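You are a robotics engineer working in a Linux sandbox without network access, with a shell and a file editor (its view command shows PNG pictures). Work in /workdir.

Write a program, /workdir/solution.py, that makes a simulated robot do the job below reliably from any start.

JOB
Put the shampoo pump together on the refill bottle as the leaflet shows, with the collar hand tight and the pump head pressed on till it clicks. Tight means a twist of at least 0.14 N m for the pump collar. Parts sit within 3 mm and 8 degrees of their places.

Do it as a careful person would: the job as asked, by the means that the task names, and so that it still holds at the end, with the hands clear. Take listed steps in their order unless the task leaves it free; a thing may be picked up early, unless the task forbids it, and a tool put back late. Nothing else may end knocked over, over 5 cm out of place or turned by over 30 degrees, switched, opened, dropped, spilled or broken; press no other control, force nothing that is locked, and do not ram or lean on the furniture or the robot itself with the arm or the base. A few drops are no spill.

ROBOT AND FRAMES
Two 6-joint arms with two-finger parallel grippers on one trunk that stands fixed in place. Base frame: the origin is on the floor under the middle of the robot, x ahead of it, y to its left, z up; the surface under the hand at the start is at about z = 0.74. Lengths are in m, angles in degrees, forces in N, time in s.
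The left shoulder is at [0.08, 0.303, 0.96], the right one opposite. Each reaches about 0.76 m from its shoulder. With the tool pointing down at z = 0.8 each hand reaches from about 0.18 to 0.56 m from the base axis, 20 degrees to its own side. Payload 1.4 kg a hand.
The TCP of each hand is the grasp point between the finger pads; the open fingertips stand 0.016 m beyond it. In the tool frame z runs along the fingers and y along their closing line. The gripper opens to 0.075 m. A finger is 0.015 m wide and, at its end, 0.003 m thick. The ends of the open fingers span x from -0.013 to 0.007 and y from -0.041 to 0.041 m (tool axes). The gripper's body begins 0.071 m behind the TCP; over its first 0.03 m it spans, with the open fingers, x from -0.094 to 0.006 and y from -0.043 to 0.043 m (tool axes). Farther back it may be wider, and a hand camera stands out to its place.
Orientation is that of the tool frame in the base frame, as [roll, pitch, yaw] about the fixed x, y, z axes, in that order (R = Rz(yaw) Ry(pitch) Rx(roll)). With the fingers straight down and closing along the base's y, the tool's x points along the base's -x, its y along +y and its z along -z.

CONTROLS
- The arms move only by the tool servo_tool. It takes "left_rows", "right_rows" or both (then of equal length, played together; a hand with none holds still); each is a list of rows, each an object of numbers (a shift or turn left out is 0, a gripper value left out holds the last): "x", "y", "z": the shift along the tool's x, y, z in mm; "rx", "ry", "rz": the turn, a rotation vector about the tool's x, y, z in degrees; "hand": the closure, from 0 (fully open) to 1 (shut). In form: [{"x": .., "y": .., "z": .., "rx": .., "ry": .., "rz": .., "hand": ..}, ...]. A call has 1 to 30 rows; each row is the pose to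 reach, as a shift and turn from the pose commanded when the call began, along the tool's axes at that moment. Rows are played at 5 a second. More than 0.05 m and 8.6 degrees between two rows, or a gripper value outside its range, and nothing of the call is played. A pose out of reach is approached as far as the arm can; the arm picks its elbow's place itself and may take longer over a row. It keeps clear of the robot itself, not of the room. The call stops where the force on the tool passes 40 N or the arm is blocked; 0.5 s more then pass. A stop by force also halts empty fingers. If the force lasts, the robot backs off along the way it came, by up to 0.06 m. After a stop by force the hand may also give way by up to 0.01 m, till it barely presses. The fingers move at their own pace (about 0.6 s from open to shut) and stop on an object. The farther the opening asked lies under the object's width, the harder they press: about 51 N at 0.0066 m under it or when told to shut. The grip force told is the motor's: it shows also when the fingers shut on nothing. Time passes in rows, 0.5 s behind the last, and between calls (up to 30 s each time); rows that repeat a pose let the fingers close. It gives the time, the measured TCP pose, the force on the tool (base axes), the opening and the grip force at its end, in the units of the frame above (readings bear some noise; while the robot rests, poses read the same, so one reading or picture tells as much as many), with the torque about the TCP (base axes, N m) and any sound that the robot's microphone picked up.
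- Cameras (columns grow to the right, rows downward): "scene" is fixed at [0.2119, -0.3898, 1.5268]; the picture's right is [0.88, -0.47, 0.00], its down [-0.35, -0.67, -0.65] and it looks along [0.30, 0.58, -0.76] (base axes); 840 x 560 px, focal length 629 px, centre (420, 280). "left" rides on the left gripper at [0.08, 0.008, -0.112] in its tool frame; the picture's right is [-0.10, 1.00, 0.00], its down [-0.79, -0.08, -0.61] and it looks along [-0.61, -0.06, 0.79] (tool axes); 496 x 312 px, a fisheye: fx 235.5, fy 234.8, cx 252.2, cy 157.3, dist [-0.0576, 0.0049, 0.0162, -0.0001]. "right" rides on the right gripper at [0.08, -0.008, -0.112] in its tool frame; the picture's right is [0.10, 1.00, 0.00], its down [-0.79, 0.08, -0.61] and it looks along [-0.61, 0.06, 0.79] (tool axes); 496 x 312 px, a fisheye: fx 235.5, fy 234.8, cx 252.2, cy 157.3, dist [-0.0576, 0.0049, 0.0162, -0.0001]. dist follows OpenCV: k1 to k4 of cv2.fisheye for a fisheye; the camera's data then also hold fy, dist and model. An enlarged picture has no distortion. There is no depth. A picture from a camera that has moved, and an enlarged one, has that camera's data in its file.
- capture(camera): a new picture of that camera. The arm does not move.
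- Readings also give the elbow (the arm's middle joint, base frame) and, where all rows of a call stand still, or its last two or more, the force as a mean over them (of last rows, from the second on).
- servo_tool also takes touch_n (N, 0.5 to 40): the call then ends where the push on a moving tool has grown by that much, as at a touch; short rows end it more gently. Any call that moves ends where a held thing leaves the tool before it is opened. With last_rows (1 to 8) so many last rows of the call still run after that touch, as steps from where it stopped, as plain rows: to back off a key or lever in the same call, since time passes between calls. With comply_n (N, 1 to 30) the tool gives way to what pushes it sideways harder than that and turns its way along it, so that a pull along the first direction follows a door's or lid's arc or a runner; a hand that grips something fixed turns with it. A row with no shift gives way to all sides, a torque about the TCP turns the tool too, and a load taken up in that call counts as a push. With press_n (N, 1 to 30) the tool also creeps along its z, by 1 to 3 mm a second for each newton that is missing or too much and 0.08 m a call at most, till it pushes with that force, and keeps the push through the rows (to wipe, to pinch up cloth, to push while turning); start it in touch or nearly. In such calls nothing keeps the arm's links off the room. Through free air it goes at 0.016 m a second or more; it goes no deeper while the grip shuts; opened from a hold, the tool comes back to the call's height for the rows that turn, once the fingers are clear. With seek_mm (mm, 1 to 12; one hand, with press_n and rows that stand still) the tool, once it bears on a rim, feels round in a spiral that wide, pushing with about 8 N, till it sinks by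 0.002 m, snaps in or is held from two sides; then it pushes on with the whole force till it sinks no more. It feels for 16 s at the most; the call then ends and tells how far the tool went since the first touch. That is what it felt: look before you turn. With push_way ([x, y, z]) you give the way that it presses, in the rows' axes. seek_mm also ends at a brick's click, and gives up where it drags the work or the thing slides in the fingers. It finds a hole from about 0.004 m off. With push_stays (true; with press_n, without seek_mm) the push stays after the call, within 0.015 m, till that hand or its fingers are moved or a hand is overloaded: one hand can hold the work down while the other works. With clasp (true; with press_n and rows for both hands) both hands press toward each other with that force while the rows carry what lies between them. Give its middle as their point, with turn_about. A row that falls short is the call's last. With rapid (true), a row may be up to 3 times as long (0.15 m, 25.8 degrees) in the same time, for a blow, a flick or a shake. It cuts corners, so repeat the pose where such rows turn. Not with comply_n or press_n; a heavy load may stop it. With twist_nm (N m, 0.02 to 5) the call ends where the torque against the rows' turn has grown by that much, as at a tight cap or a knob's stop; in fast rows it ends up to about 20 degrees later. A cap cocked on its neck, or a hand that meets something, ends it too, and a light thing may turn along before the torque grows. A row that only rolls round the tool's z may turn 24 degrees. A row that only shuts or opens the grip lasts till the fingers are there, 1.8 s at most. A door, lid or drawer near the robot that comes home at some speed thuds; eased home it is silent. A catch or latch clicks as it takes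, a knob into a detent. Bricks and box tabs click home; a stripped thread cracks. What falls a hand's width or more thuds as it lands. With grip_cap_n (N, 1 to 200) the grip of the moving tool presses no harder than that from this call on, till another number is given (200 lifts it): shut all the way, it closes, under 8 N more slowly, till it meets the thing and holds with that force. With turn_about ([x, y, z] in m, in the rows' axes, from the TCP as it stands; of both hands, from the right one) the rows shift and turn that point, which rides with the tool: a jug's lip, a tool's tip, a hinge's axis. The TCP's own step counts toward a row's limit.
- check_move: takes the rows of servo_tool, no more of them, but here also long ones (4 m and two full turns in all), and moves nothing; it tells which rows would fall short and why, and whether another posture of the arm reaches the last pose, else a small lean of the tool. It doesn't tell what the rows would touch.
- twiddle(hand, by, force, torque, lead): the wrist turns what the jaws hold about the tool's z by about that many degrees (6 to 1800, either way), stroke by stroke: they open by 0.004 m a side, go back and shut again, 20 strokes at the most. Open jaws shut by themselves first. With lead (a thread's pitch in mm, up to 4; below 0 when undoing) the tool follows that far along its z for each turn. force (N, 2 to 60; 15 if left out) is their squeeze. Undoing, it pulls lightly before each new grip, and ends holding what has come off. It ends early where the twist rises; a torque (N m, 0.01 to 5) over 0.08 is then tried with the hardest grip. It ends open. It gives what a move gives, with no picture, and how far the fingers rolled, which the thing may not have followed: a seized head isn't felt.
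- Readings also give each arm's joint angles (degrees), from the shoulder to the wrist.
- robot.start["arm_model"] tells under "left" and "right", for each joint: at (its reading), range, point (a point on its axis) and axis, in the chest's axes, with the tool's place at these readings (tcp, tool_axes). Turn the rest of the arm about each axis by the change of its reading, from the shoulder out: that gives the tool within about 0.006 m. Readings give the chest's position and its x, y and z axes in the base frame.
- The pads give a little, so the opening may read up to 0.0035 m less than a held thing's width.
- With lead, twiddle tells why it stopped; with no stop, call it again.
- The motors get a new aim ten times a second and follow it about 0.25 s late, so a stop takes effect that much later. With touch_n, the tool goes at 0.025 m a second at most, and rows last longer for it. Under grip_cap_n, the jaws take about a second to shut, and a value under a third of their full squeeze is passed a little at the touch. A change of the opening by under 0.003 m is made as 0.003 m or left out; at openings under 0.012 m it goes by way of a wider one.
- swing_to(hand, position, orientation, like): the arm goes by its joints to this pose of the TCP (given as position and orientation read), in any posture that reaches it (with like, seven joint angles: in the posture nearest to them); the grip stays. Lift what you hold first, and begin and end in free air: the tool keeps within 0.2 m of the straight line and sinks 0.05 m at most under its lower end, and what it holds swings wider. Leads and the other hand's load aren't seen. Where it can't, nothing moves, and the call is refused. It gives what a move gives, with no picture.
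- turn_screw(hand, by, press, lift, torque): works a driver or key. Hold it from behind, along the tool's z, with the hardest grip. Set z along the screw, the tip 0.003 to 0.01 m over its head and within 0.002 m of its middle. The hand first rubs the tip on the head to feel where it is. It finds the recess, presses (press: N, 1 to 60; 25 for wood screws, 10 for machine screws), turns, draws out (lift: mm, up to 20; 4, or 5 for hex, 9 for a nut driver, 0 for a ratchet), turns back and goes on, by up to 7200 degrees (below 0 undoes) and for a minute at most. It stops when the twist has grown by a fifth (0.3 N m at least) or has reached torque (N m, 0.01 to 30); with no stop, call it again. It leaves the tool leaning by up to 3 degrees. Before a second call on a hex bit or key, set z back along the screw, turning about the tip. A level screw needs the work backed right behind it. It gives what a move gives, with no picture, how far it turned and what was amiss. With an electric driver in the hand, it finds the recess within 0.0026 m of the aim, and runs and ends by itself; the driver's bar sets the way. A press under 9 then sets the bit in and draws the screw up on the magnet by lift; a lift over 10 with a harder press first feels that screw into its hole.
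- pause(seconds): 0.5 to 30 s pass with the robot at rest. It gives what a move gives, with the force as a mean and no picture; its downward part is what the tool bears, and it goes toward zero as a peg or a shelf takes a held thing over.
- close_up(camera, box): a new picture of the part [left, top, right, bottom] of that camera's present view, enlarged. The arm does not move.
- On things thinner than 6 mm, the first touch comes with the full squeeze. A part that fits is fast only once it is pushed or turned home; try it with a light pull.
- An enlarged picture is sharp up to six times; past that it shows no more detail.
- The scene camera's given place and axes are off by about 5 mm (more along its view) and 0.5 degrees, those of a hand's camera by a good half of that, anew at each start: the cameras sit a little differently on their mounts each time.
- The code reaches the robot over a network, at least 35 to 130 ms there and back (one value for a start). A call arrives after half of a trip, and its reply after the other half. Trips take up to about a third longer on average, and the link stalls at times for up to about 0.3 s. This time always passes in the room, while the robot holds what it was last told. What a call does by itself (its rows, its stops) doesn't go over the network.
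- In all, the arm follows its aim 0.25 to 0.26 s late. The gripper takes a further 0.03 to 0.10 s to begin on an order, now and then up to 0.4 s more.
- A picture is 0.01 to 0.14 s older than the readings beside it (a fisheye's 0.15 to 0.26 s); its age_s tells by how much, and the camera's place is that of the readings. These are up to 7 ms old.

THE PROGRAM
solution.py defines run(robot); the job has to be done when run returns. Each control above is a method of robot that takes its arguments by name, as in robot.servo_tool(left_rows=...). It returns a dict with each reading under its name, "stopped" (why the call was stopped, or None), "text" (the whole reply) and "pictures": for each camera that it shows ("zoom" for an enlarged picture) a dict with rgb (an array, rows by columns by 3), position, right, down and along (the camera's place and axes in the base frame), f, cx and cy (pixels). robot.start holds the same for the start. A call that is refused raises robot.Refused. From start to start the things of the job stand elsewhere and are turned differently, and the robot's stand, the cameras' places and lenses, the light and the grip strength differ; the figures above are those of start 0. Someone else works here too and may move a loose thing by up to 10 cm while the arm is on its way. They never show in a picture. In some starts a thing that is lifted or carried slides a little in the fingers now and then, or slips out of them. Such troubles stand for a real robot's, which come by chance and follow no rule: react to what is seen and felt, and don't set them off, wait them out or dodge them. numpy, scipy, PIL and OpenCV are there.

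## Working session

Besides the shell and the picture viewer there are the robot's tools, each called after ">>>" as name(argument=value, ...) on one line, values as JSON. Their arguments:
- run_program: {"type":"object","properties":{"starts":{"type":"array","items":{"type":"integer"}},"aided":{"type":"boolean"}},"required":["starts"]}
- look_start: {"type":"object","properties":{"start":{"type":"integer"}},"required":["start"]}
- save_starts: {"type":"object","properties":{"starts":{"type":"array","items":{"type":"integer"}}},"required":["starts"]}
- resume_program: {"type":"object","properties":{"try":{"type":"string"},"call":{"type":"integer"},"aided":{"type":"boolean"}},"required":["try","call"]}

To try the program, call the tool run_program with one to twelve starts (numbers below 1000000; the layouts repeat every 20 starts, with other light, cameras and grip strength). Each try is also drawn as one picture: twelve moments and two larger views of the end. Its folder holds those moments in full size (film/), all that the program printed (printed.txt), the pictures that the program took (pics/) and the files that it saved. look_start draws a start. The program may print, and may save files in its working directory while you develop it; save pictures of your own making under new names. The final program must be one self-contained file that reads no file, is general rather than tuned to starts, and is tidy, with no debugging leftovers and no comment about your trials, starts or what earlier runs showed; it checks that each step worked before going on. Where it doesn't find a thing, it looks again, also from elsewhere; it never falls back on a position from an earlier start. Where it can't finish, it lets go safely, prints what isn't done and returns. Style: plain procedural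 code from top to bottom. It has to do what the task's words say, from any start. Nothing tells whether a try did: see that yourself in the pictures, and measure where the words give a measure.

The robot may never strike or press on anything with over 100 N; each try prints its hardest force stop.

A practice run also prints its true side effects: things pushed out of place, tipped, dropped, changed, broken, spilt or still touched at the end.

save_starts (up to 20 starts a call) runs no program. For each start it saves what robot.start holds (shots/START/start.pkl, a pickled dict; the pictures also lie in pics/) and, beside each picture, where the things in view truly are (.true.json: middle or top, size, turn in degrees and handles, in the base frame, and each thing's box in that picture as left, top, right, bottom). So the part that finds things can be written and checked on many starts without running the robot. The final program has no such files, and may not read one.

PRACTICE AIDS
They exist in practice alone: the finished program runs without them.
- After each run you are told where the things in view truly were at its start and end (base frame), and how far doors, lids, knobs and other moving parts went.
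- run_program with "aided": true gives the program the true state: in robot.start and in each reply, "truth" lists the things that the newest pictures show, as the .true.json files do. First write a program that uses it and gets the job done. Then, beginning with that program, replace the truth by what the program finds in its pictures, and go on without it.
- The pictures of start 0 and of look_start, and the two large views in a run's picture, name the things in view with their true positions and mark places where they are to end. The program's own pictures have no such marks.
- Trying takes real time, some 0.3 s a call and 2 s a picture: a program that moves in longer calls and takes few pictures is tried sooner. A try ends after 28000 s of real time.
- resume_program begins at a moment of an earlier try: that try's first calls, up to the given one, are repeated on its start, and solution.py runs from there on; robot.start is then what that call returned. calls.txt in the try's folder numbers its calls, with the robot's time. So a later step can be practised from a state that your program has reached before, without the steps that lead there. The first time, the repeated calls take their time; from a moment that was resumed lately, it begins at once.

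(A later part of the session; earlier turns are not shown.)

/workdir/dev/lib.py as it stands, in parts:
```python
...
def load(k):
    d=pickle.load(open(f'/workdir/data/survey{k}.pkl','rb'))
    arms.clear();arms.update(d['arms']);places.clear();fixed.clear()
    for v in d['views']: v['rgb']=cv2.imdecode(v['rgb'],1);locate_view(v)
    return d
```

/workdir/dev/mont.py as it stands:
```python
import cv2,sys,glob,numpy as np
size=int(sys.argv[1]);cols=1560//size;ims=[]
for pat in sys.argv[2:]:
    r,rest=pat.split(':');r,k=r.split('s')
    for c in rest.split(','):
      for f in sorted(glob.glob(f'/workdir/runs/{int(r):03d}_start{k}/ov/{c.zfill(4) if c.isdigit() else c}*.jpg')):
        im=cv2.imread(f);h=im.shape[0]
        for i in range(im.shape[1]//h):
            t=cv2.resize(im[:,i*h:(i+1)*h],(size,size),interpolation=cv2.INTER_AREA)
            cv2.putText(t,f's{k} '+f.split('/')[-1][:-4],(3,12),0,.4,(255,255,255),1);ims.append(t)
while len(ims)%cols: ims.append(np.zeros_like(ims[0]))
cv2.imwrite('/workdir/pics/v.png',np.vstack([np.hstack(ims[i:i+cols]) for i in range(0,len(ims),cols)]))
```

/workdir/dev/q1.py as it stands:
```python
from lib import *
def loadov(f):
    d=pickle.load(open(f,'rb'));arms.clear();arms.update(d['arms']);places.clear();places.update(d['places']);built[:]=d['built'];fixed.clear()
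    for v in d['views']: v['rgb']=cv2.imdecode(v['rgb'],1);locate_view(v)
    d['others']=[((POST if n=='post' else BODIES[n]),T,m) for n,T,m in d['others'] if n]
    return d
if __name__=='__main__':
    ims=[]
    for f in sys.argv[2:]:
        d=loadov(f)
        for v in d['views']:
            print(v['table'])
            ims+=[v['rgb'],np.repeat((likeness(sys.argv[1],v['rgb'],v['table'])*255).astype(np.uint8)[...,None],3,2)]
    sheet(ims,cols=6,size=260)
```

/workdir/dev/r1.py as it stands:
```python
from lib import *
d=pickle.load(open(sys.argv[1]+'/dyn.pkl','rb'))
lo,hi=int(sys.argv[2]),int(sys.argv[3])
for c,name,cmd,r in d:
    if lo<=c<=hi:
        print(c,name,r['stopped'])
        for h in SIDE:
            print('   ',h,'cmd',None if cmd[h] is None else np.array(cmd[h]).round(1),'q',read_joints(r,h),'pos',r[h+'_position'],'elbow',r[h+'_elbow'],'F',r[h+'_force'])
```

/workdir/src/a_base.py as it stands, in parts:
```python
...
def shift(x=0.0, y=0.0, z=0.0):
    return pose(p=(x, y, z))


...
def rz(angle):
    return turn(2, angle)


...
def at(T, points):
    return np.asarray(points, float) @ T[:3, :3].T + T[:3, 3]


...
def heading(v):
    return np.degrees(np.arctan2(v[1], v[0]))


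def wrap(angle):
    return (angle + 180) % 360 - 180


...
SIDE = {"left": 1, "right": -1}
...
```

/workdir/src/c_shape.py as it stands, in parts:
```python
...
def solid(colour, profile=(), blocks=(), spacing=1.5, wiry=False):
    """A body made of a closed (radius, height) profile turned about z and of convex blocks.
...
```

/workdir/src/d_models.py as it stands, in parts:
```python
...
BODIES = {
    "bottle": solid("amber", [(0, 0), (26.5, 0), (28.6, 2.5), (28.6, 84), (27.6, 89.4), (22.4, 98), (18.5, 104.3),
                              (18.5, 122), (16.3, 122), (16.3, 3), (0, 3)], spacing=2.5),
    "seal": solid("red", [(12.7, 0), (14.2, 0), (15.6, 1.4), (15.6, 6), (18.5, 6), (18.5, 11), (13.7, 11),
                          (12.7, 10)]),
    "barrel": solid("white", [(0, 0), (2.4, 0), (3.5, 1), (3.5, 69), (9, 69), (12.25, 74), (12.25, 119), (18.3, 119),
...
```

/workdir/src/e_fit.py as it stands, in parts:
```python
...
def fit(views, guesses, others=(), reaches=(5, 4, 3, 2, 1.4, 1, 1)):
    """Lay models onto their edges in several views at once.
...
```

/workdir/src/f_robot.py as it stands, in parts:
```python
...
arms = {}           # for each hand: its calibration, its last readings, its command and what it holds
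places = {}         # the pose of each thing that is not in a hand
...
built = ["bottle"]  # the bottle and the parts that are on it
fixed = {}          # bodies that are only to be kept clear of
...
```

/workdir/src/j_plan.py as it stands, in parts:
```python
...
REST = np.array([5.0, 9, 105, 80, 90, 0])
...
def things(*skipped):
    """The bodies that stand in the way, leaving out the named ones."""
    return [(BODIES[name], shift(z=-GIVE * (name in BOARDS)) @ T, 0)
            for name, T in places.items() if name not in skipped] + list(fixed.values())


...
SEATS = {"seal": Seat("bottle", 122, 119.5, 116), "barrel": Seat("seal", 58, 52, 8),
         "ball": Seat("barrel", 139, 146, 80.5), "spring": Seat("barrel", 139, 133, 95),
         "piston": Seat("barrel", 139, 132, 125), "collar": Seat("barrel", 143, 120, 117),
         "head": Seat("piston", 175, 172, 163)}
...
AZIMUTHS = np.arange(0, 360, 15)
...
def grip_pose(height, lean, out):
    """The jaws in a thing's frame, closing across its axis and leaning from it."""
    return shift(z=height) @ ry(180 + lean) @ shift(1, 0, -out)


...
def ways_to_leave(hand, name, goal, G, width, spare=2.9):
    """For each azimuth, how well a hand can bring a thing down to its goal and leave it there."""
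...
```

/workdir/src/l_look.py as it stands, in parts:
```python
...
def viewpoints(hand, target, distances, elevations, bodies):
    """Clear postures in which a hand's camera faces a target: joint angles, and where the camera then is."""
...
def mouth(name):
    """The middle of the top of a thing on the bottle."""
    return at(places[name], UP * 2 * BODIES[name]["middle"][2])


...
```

View /workdir/pics/v.png

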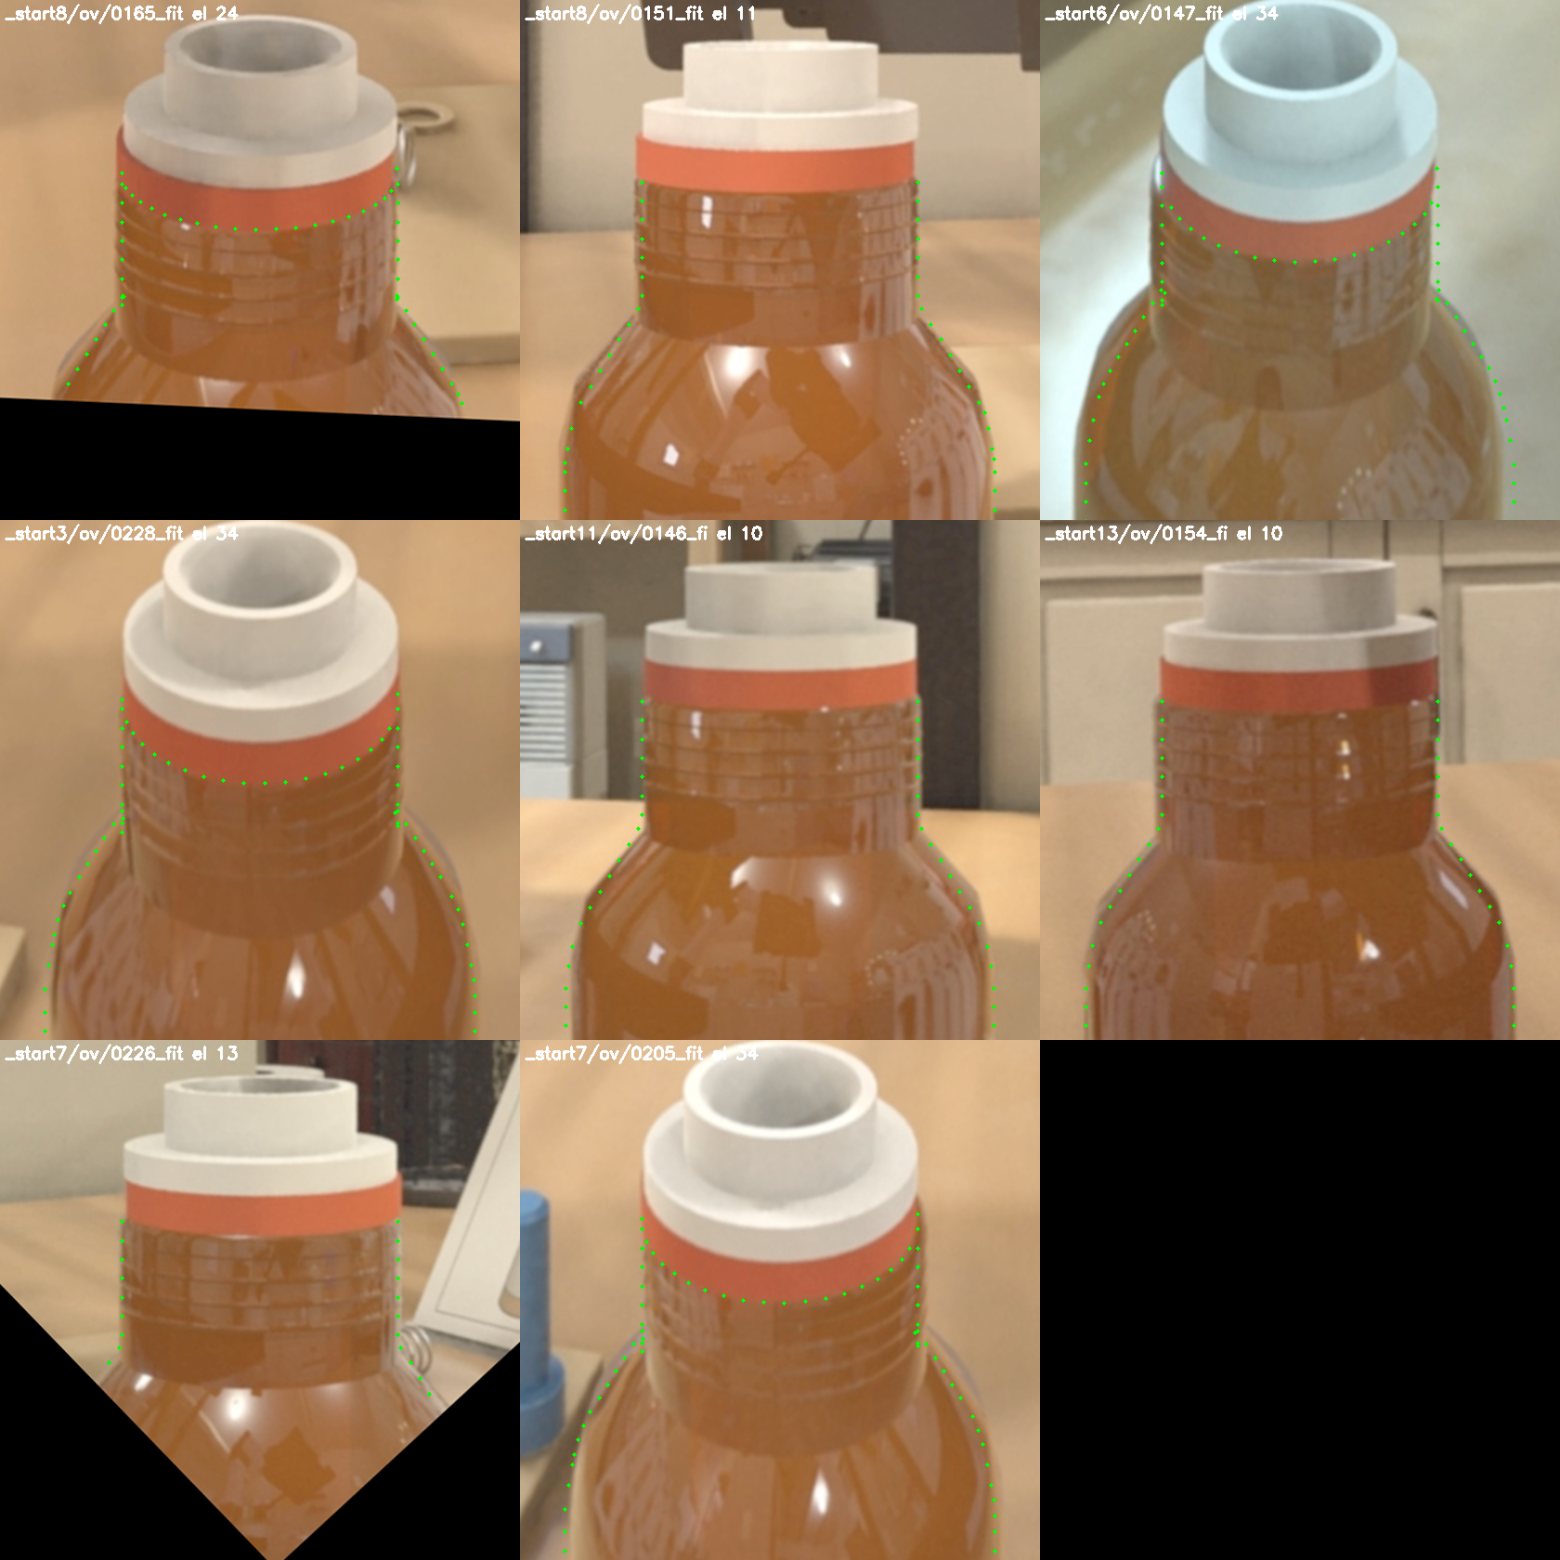

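```bash
cd /workdir/dev && cat > r5.py <<'E'
from q1 import *
profs={'old':[(28.6,2.5),(28.6,84),(27.6,89.4),(22.4,98),(18.5,104.3),(18.5,122)],
'new':[(29,2.5),(29,84),(27,93.3),(18.6,102.5),(18.8,122)],
'mid':[(28.8,2.5),(28.8,84),(26.8,92.6),(18.5,102.3),(18.7,122)],
'new2':[(28.8,2.5),(28.8,84),(26.8,93.5),(18.5,102.8),(18.7,122)]}
fs=[f for k in (8,6,3,11,13,7,1,4) for pat in ('barrel_bottle','seal_bottle') for f in sorted(glob.glob(f'../runs/013_start{k}/ov/*_fit_{pat}.pkl'))[-1:]]
for key,p in profs.items():
    body=solid('amber',[(0,0),(26.5,0),*p,(16.3,122),(16.3,3),(0,3)],spacing=2.5);out=[]
    for f in fs:
        d=loadov(f);n='barrel' if 'barrel' in f else 'seal'
        g={m:((BODIES[m] if m!='bottle' else body),*x[1:]) for m,x in d['guesses'].items()}
        P,S,C=fit(d['views'],g,d['others'])
        r=at(P[n],[0,0,125-SEATS[n].height])-at(P['bottle'],[0,0,125])
        out.append([*r,S['bottle']])
    out=np.array(out);print(key,'dz',out[:,2].round(1),'\n   mean',out.mean(0),'sd',out.std(0))
E
python3 r5.py
```

```text
old dz [-0.4  1.1 -0.4  0.2  0.2  2.   0.4  2.  -0.7  1.2 -0.1  1.9  2.6  2.5] 
   mean [0.3  0.13 0.89 0.55] sd [0.61 1.01 1.1  0.07]
new dz [0.1 1.4 0.9 1.8 2.  2.8 0.7 2.6 0.5 0.4 2.1 2.7 2.8 1.5] 
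   mean [0.18 0.31 1.6  0.49] sd [0.62 1.2  0.92 0.07]
mid dz [-0.3  0.4 -0.4  1.   0.2  2.4 -0.3  2.3 -0.   1.5  1.1  2.4  2.5  1.3] 
   mean [0.23 0.25 1.   0.53] sd [0.58 1.15 1.06 0.07]
new2 dz [ 0.3  0.2 -0.3  1.5  1.4  2.8  0.2  1.   0.6  0.1  2.   2.1  2.7  1.3] 
   mean [0.26 0.2  1.13 0.54] sd [0.56 1.16 0.97 0.07]
```

```bash
cd /workdir && python3 dev/mont.py 520 "013s1:0190" "013s4:01[0-9][0-9]_fit_seal_bottle" 2>&1; ls runs/013_start4/ov | grep jpg | head -20;  python3 dev/mont.py 520 "013s1:0190,0185" "013s8:0126"
```

```text
0087_fit_bottle.jpg
0089_fit_bottle.jpg
0096_fit_bottle.jpg
0102_find_seal.jpg
0106_fit_seal.jpg
0108_fit_seal.jpg
0115_fit_seal_bottle.jpg
0118_fit_seal_bottle.jpg
0122_fit_seal_bottle.jpg
0125_fit_seal_bottle.jpg
0128_fit_seal_bottle.jpg
0131_fit_seal_bottle.jpg
0136_fit_seal_bottle.jpg
0148_find_bottle.jpg
0155_find_seal.jpg
0161_find_seal.jpg
0168_find_seal.jpg
0175_find_seal.jpg
0183_find_seal.jpg
0190_find_seal.jpg
```

View /workdir/pics/v.png

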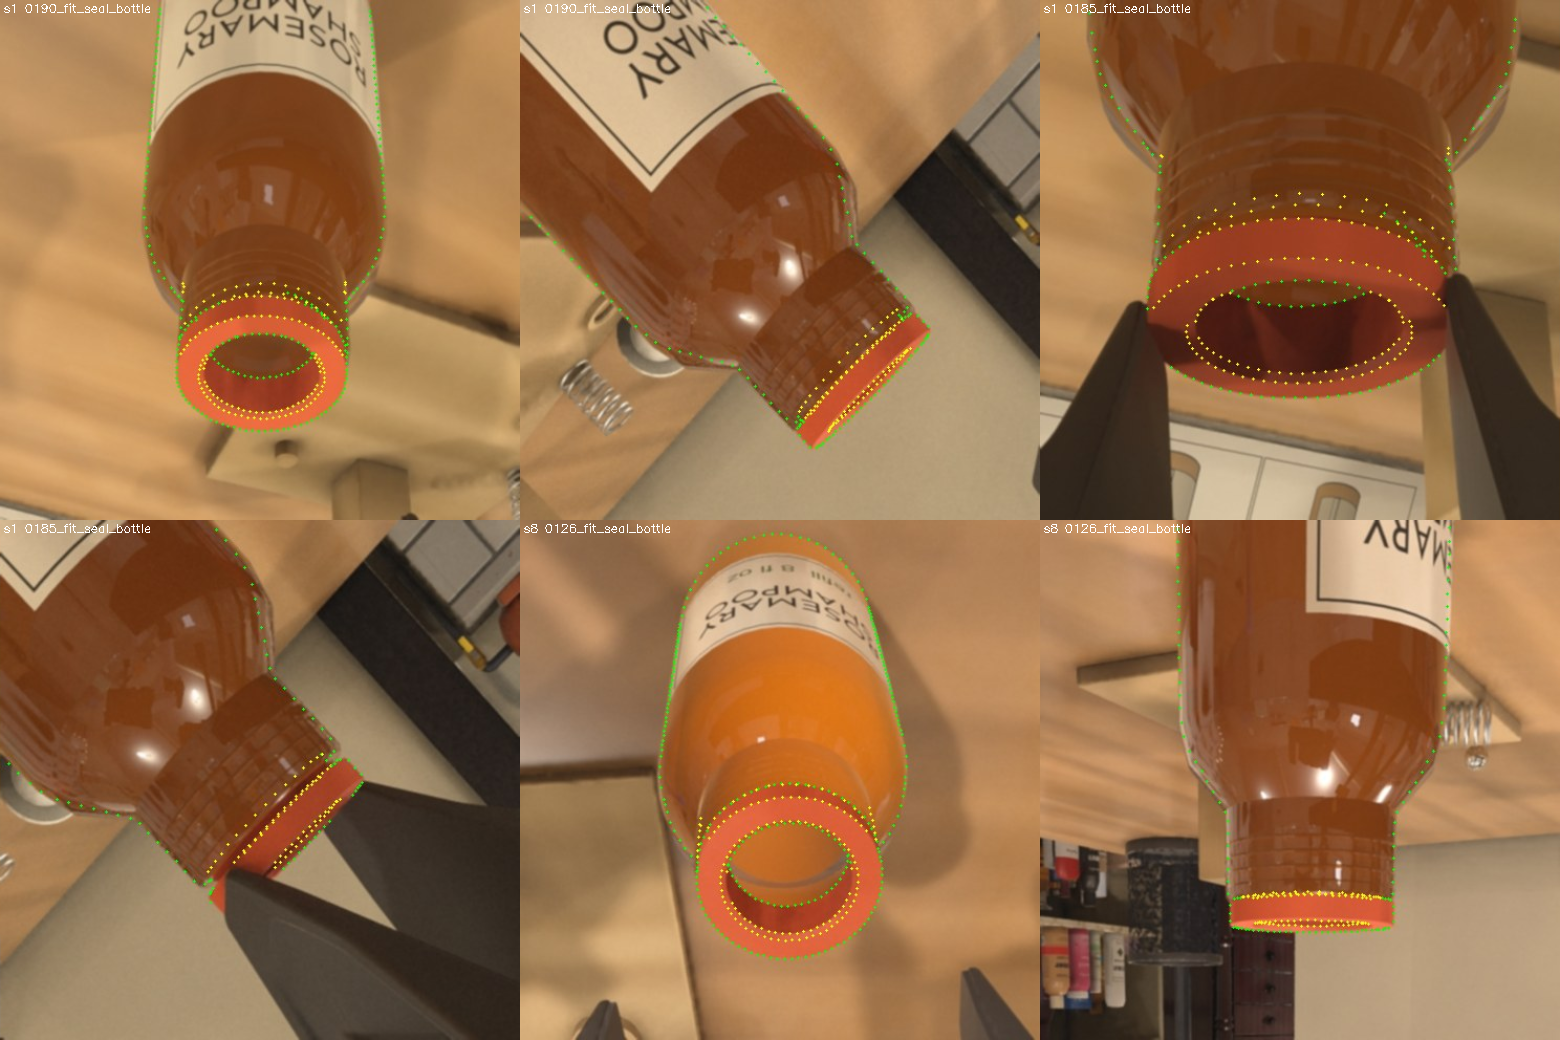

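```bash
cd /workdir/dev && cat > r5.py <<'E'
from q1 import *
profs={}
for dz in (0,-1.2,-2.4):
  profs['old%.1f'%dz]=[(28.6,2.5),(28.6,84+dz),(27.6,89.4+dz),(22.4,98+dz),(18.5,104.3+dz),(18.5,122)]
for dz in (0,-1.2,-2.4):
  profs['sharp%.1f'%dz]=[(28.6,2.5),(28.6,83+dz),(26.3,92+dz),(18.6,102.3+dz/2),(18.6,122)]
fs=[f for k in (8,6,3,11,13,7,1,4) for pat in ('barrel_bottle','seal_bottle') for f in sorted(glob.glob(f'../runs/013_start{k}/ov/*_fit_{pat}.pkl'))[-1:]]
for key,p in profs.items():
    body=solid('amber',[(0,0),(26.5,0),*p,(16.3,122),(16.3,3),(0,3)],spacing=2.5);out=[]
    for f in fs:
        d=loadov(f);n='barrel' if 'barrel' in f else 'seal'
        g={m:((BODIES[m] if m!='bottle' else body),*x[1:]) for m,x in d['guesses'].items()}
        P=d['result'][0]
        z=P[n][2,3]-SEATS[n].height-g['bottle'][1][2,3]
        for e in (-1,1):
          g2=dict(g,bottle=(body,shift(z=z+e)@g['bottle'][1],*g['bottle'][2:]))
          P,S,C=fit(d['views'],g2,d['others'])
          r=at(P[n],[0,0,125-SEATS[n].height])-at(P['bottle'],[0,0,125])
          out.append([*r,S['bottle']])
    out=np.array(out);print(key,'dz',out[:,2].round(1),'\n   mean',out.mean(0),'sd',out.std(0))
E
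python3 r5.py
```

```text
old0.0 dz [-0.4 -0.7  1.2  0.3 -0.2 -0.5  0.2  0.   0.3  0.1  2.   1.8  1.  -0.1  1.9  0.2 -0.2 -0.6  1.   0.9 -0.1 -0.3  1.9  1.8  2.4  2.1  2.   0.1] 
   mean [0.31 0.12 0.65 0.56] sd [0.63 1.   0.98 0.07]
old-1.2 dz [-1.4 -1.7  0.7 -0.2 -1.4 -1.5 -0.7 -0.9 -0.8 -1.   0.8  0.5  0.1 -1.3  0.8 -0.7  1.7 -1.6  0.9  0.2 -0.9 -1.4  0.8  0.4  2.   1.9  1.3  0.6] 
   mean [ 0.34  0.11 -0.1   0.56] sd [0.6  0.95 1.13 0.06]
old-2.4 dz [-2.5 -2.8  0.4 -0.3 -2.4 -2.7 -1.7 -2.  -1.8 -2.1 -0.2 -0.5 -0.9 -1.4  0.2 -0.7  0.9 -2.5 -0.2 -0.8 -1.9 -2.5 -0.2 -0.5  0.8  0.6  0.4  0.1] 
   mean [ 0.36  0.08 -0.97  0.56] sd [0.59 0.94 1.15 0.07]
sharp0.0 dz [-1.  -1.2  0.5 -0.1 -0.7 -1.  -0.1 -0.6  0.2 -0.2  1.9  1.8 -0.1 -0.3  0.2 -0.5 -0.6 -0.9  1.  -1.4 -0.4 -0.6  1.8  1.5  2.3  2.1  1.5  0.6] 
   mean [0.31 0.05 0.21 0.55] sd [0.58 0.9  1.09 0.06]
sharp-1.2 dz [-1.9 -2.2  0.6 -0.1 -1.7 -1.9 -0.5 -1.2 -1.  -1.3  0.8  0.6 -0.8 -1.2 -0.4 -1.4  0.9 -1.7  0.8 -1.5 -1.4 -1.6  0.7  0.5  1.8  1.6  1.   0.8] 
   mean [ 0.34  0.04 -0.41  0.54] sd [0.62 0.91 1.18 0.07]
sharp-2.4 dz [-2.6 -3.   0.2 -0.3 -2.6 -3.  -1.8 -2.1 -2.  -2.4 -0.1 -0.3 -1.5 -2.1 -0.3 -2.2  1.7 -2.6 -0.1 -0.5 -2.5 -2.7 -0.1 -0.3  0.9  0.7  0.4  0.2] 
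   mean [ 0.33 -0.05 -1.11  0.54] sd [0.61 0.79 1.35 0.07]
```

```bash
cd /workdir/dev && cat p1.py | head -30; cat > r6.py <<'E'
from lib import *
d=pickle.load(open('../runs/013_start8/state_ball.pkl','rb'));arms.update(d['arms']);places.update(d['places']);fixed.update(d['fixed']);built[:]=d['built']
for h in SIDE: arms[h]['q']=REST.copy()
t=mouth('barrel');print(t)
for hand in SIDE:
  for away in (170,200,260):
    for el in (6,18,30):
        v=viewpoints(hand,t,(away,),(el,),things())
        print(hand,away,el,[int(round(heading(e-t))) for q,e in v])
G=grip_pose(23,0,10)
goal=places['bottle']@shift(z=95)
for lean in (-60,-30,0,30,60):
    G=grip_pose(23,lean,10);r=ways_to_leave('left','spring',goal,G,17.8)
    print(lean,sorted((int(wrap(heading((goal@rz(a)@G)[:3,1]))),round(x,1)) for a,x in zip(AZIMUTHS,r) if x>-50))
E
python3 r6.py | sed 's/np.float64//g'
```

```text
from lib import *
def world(k):
    d=pickle.load(open(f'/workdir/data/survey{k}.pkl','rb'))
    P,A,Gg,L=pickle.load(open(f'/workdir/data/found{k}.pkl','rb'))
    arms.clear();arms.update(A);places.clear();places.update(P);fixed.clear();fixed['leaflet']=(solid('white',blocks=L[0]['pieces'],spacing=50),*L[1:])
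    for a in arms.values(): a.update(holds={},q=REST,command=REST,opening=75)
    for n in ('seal','collar'):
        if places[n][2,2]<0: places[n]=places[n]@shift(z=2*BODIES[n]['middle'][2])@rx(180)
    places['ball']=Gg@shift(*np.array(d['truth']['valve ball']['centre'])*1e3-[0,0,6.5])
    places['bottle']=pose(rz(d['truth']['refill bottle']['yaw']),places['bottle'][:3,3])
    built[:]=['bottle']
    return d
if __name__=='__main__':
  for k in [int(a) for a in sys.argv[1:] if a!='-v']:
    world(k);print('==',k);home=places['bottle'];spot=pose(home,(370,0,740))
    t=time.time();r=choose_grasp('bottle',spot,False)
    if r is None: print('NONE bottle')
    places['bottle']=spot
    for n in PARTS:
        seat=spot@shift(z=SEATS[n][1]);r=choose_grasp(n,seat,n=='head')
        if r is None: print('NONE',n,fmt(places[n]))
        places[n]=seat;built.append(n)
    if choose_grasp('bottle',home,True) is None: print('NONE back')
    print('t %.1f'%(time.time()-t),flush=True)
[384.62   4.81 881.09]
left 170 6 [80, 100, 120, 140, 160, -160]
left 170 18 [60, 80, 100, 120, 140, 160, 180, -160]
left 170 30 [60, 80, 100, 120, 140, 160, 180, -160, -140]
left 200 6 [80, 100, 120, 140]
left 200 18 [80, 100, 120, 140, 160, 180, -160]
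left 200 30 [60, 80, 100, 120, 140, 160, 180, -160]
left 260 6 [80, 100, 120]
left 260 18 [80, 100, 120, 140, 160, 180, -160]
left 260 30 [80, 100, 120, 140, 160, 180, -160]
right 170 6 [160, -160, -140, -120, -100, -80]
right 170 18 [160, 180, -160, -140, -120, -100, -80, -60]
right 170 30 [140, 160, 180, -160, -140, -120, -100, -80, -60]
right 200 6 [-140, -120, -100, -80]
right 200 18 [160, 180, -160, -140, -120, -100, -80]
right 200 30 [160, 180, -160, -140, -120, -100, -80, -60]
right 260 6 [-120, -100, -80]
right 260 18 [160, 180, -160, -140, -120, -100, -80]
right 260 30 [160, 180, -160, -140, -120, -100, -80]
-60 [(-23, (3.5)), (-8, (3.5)), (6, (3.5)), (21, (3.5)), (36, (3.5)), (51, (3.5)), (66, (3.5)), (81, (3.5)), (96, (3.5)), (111, (3.5)), (126, (3.3))]
-30 [(-38, (4.7)), (-23, (5.0)), (-8, (5.0)), (6, (5.0)), (21, (5.0)), (36, (5.0)), (51, (5.0)), (66, (5.0)), (81, (5.0)), (96, (5.0)), (111, (5.0)), (126, (5.0)), (141, (4.2))]
0 [(-68, (4.8)), (-53, (5.2)), (-38, (5.1)), (-23, (4.9)), (-8, (4.2)), (6, (3.6)), (96, (3.8)), (111, (4.4)), (126, (4.9)), (141, (5.1)), (156, (5.3))]
30 [(-68, (4.9)), (-53, (4.9)), (-38, (3.9)), (141, (4.6)), (156, (4.9)), (171, (4.3))]
60 [(-68, (3.8)), (-53, (3.8)), (156, (3.8)), (171, (3.2))]
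```

```bash
cd /workdir/dev && python3 r1.py ../runs/013_start8 261 272 | grep -v "^    right" | cut -c1-220; tail -12 ../runs/013_start3/log.txt | cut -c1-200; python3 - <<'E'
import pickle
d=pickle.load(open('/workdir/runs/013_start3/dyn.pkl','rb'))
for c,n,cmd,r in d[-14:]: print(c,n,r['stopped'],r['right_position'],r['right_orientation'],r['right_grip_width'],r.get('heard'))
E
```

```text
262 servo_tool None
    left cmd [ 33.8  34.8  84.8  52.2  53.1 -77.7] q [ 33.7  34.   84.2  52.8  53.2 -77.8] pos [0.3891, 0.0023, 0.8846] elbow [0.1992, 0.2071, 1.1789] F [-0.3, 0.9, 2.2]
265 swing_to None
    left cmd [ 33.7  33.9  84.3  52.7  53.2 -77.7] q [ 33.6  33.9  84.2  52.9  53.2 -77.8] pos [0.3897, 0.0027, 0.8851] elbow [0.1992, 0.2071, 1.1789] F [-0.5, 0.3, -0.4]
266 swing_to None
    left cmd [ 33.7  33.9  84.3  52.7  53.2 -77.7] q [ 33.6  33.9  84.2  52.9  53.2 -77.8] pos [0.3897, 0.0027, 0.885] elbow [0.1992, 0.2071, 1.1789] F [-0.7, -0.6, -0.1]
267 servo_tool None
    left cmd [ 33.7  33.9  84.3  52.7  53.2 -77.7] q [ 33.6  33.9  84.2  52.9  53.2 -77.8] pos [0.3897, 0.0027, 0.885] elbow [0.1992, 0.2071, 1.1789] F [-0.3, 0.6, -0.6]
268 servo_tool None
    left cmd [ 33.7  33.9  84.3  52.7  53.2 -77.7] q [ 33.6  33.9  84.2  52.9  53.2 -77.8] pos [0.3897, 0.0027, 0.885] elbow [0.1992, 0.2071, 1.1789] F [-0.2, 0.3, -0.2]
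269 servo_tool None
    left cmd [ 33.4  31.8  69.2  69.5  53.2 -78.1] q [ 33.4  32.1  70.4  68.6  53.8 -77.9] pos [0.3917, 0.0049, 0.9563] elbow [0.1939, 0.2119, 1.1839] F [-0.8, 1.0, -1.2]
270 servo_tool None
    left cmd [  4.7   8.3 105.3  80.4  90.4   0.4] q [  4.9   9.  105.1  79.8  90.1  -0.3] pos [0.2686, 0.2828, 0.9528] elbow [0.1211, 0.295, 1.2211] F [2.0, -0.9, 1.3]
271 servo_tool None
    left cmd [  4.7   8.3 105.3  80.4  90.4   0.4] q [  4.9   9.  105.1  79.8  90.1  -0.3] pos [0.2684, 0.2829, 0.9527] elbow [0.1211, 0.295, 1.2211] F [1.2, -0.6, -0.5]
772 1289s measure collar {collar: 0.88, barrel: 0.79} held [-0.02  0.08  0.04  0.08 -0.05  0.04] base [-0.31 -1.35 -0.48  0.02  0.05 -0.  ]
772 1289s   miss [ 0.27 -1.53 -0.04] 0.10
776 1292s measure collar {collar: 0.87, barrel: 0.77} held [-0.01 -0.08  0.   -0.01  0.03 -0.04] base [ 0.11 -0.35 -0.08  0.    0.05  0.  ]
776 1292s   miss [ 0.67 -0.54  0.08] 0.18
779 1297s measure collar {collar: 0.87, barrel: 0.78} held [ 0.17 -0.79  0.26 -1.03 -0.34 -0.14] base [ 0.35  2.88 -0.9  -0.06  0.08  0.  ]
779 1297s   lowered to 117.00 <[  7.6  -4.1 139.9] z[-0.05  0.02  1.  ] y2> off 7.01 [0.70, -0.50, 10.20]
779 1297s    TRUTH collar [360.  -3. 898.] tilt 4 yaw 96.00 z [139. 178.] age 0 
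779 1297s    TRUTH bottle [357. -10. 801.] tilt 1 yaw -78.00 z [  0. 123.] age 0 err [-0.25  0.64  1.54] tilt 0.00 
780 1299s PROBLEM the collar does not go in
787 1317s    SAID servo_tool heard: thud | stopped in row 7 (right hand): the held thing left the tool; the commanded pose is now the measured one
788 1318s   off right [ 26.38  25.34 110.17  45.39  91.02  24.29] [ 26.54  25.3  110.41  45.1   90.85  24.42]
788 1318s real 7746.61 cpu 307.65
769 servo_tool None [0.3604, -0.0148, 0.9187] [-179.3, 35.7, -68.0] 0.0443 None
770 servo_tool None [0.3604, -0.0153, 0.9178] [-179.2, 35.8, -68.0] 0.0443 None
773 servo_tool None [0.3611, -0.016, 0.9178] [-179.1, 35.8, -68.0] 0.0443 None
774 servo_tool None [0.3602, -0.0166, 0.9176] [-179.5, 35.7, -68.1] 0.0443 None
777 servo_tool None [0.3643, -0.0076, 0.9039] [-176.4, 39.0, -66.0] 0.0443 None
780 servo_tool None [0.365, -0.0084, 0.9141] [-176.6, 38.9, -66.1] 0.0443 None
781 swing_to None [0.3643, -0.0079, 0.914] [-176.7, 38.9, -66.1] 0.0443 None
782 swing_to None [0.3636, -0.0074, 0.9136] [-176.8, 38.9, -66.0] 0.0443 None
783 servo_tool None [0.3638, -0.0086, 0.9569] [-177.2, 38.8, -66.4] 0.0443 None
784 servo_tool None [0.2687, -0.2819, 0.9528] [179.8, -14.1, -174.8] 0.0443 None
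785 servo_tool None [0.2686, -0.282, 0.9528] [179.8, -14.1, -174.8] 0.0443 None
786 servo_tool None [0.2684, -0.2821, 0.9526] [179.8, -14.2, -174.9] 0.0443 None
787 servo_tool stopped in row 7 (right hand): the held thing left the tool; the commanded pose is now the measured one [0.3256, -0.1516, 0.826] [-178.7, -0.4, -178.0] 0.0293 thud
788 swing_to None [0.3253, -0.1515, 0.8259] [-178.7, -0.4, -177.9] 0.0173 None
```

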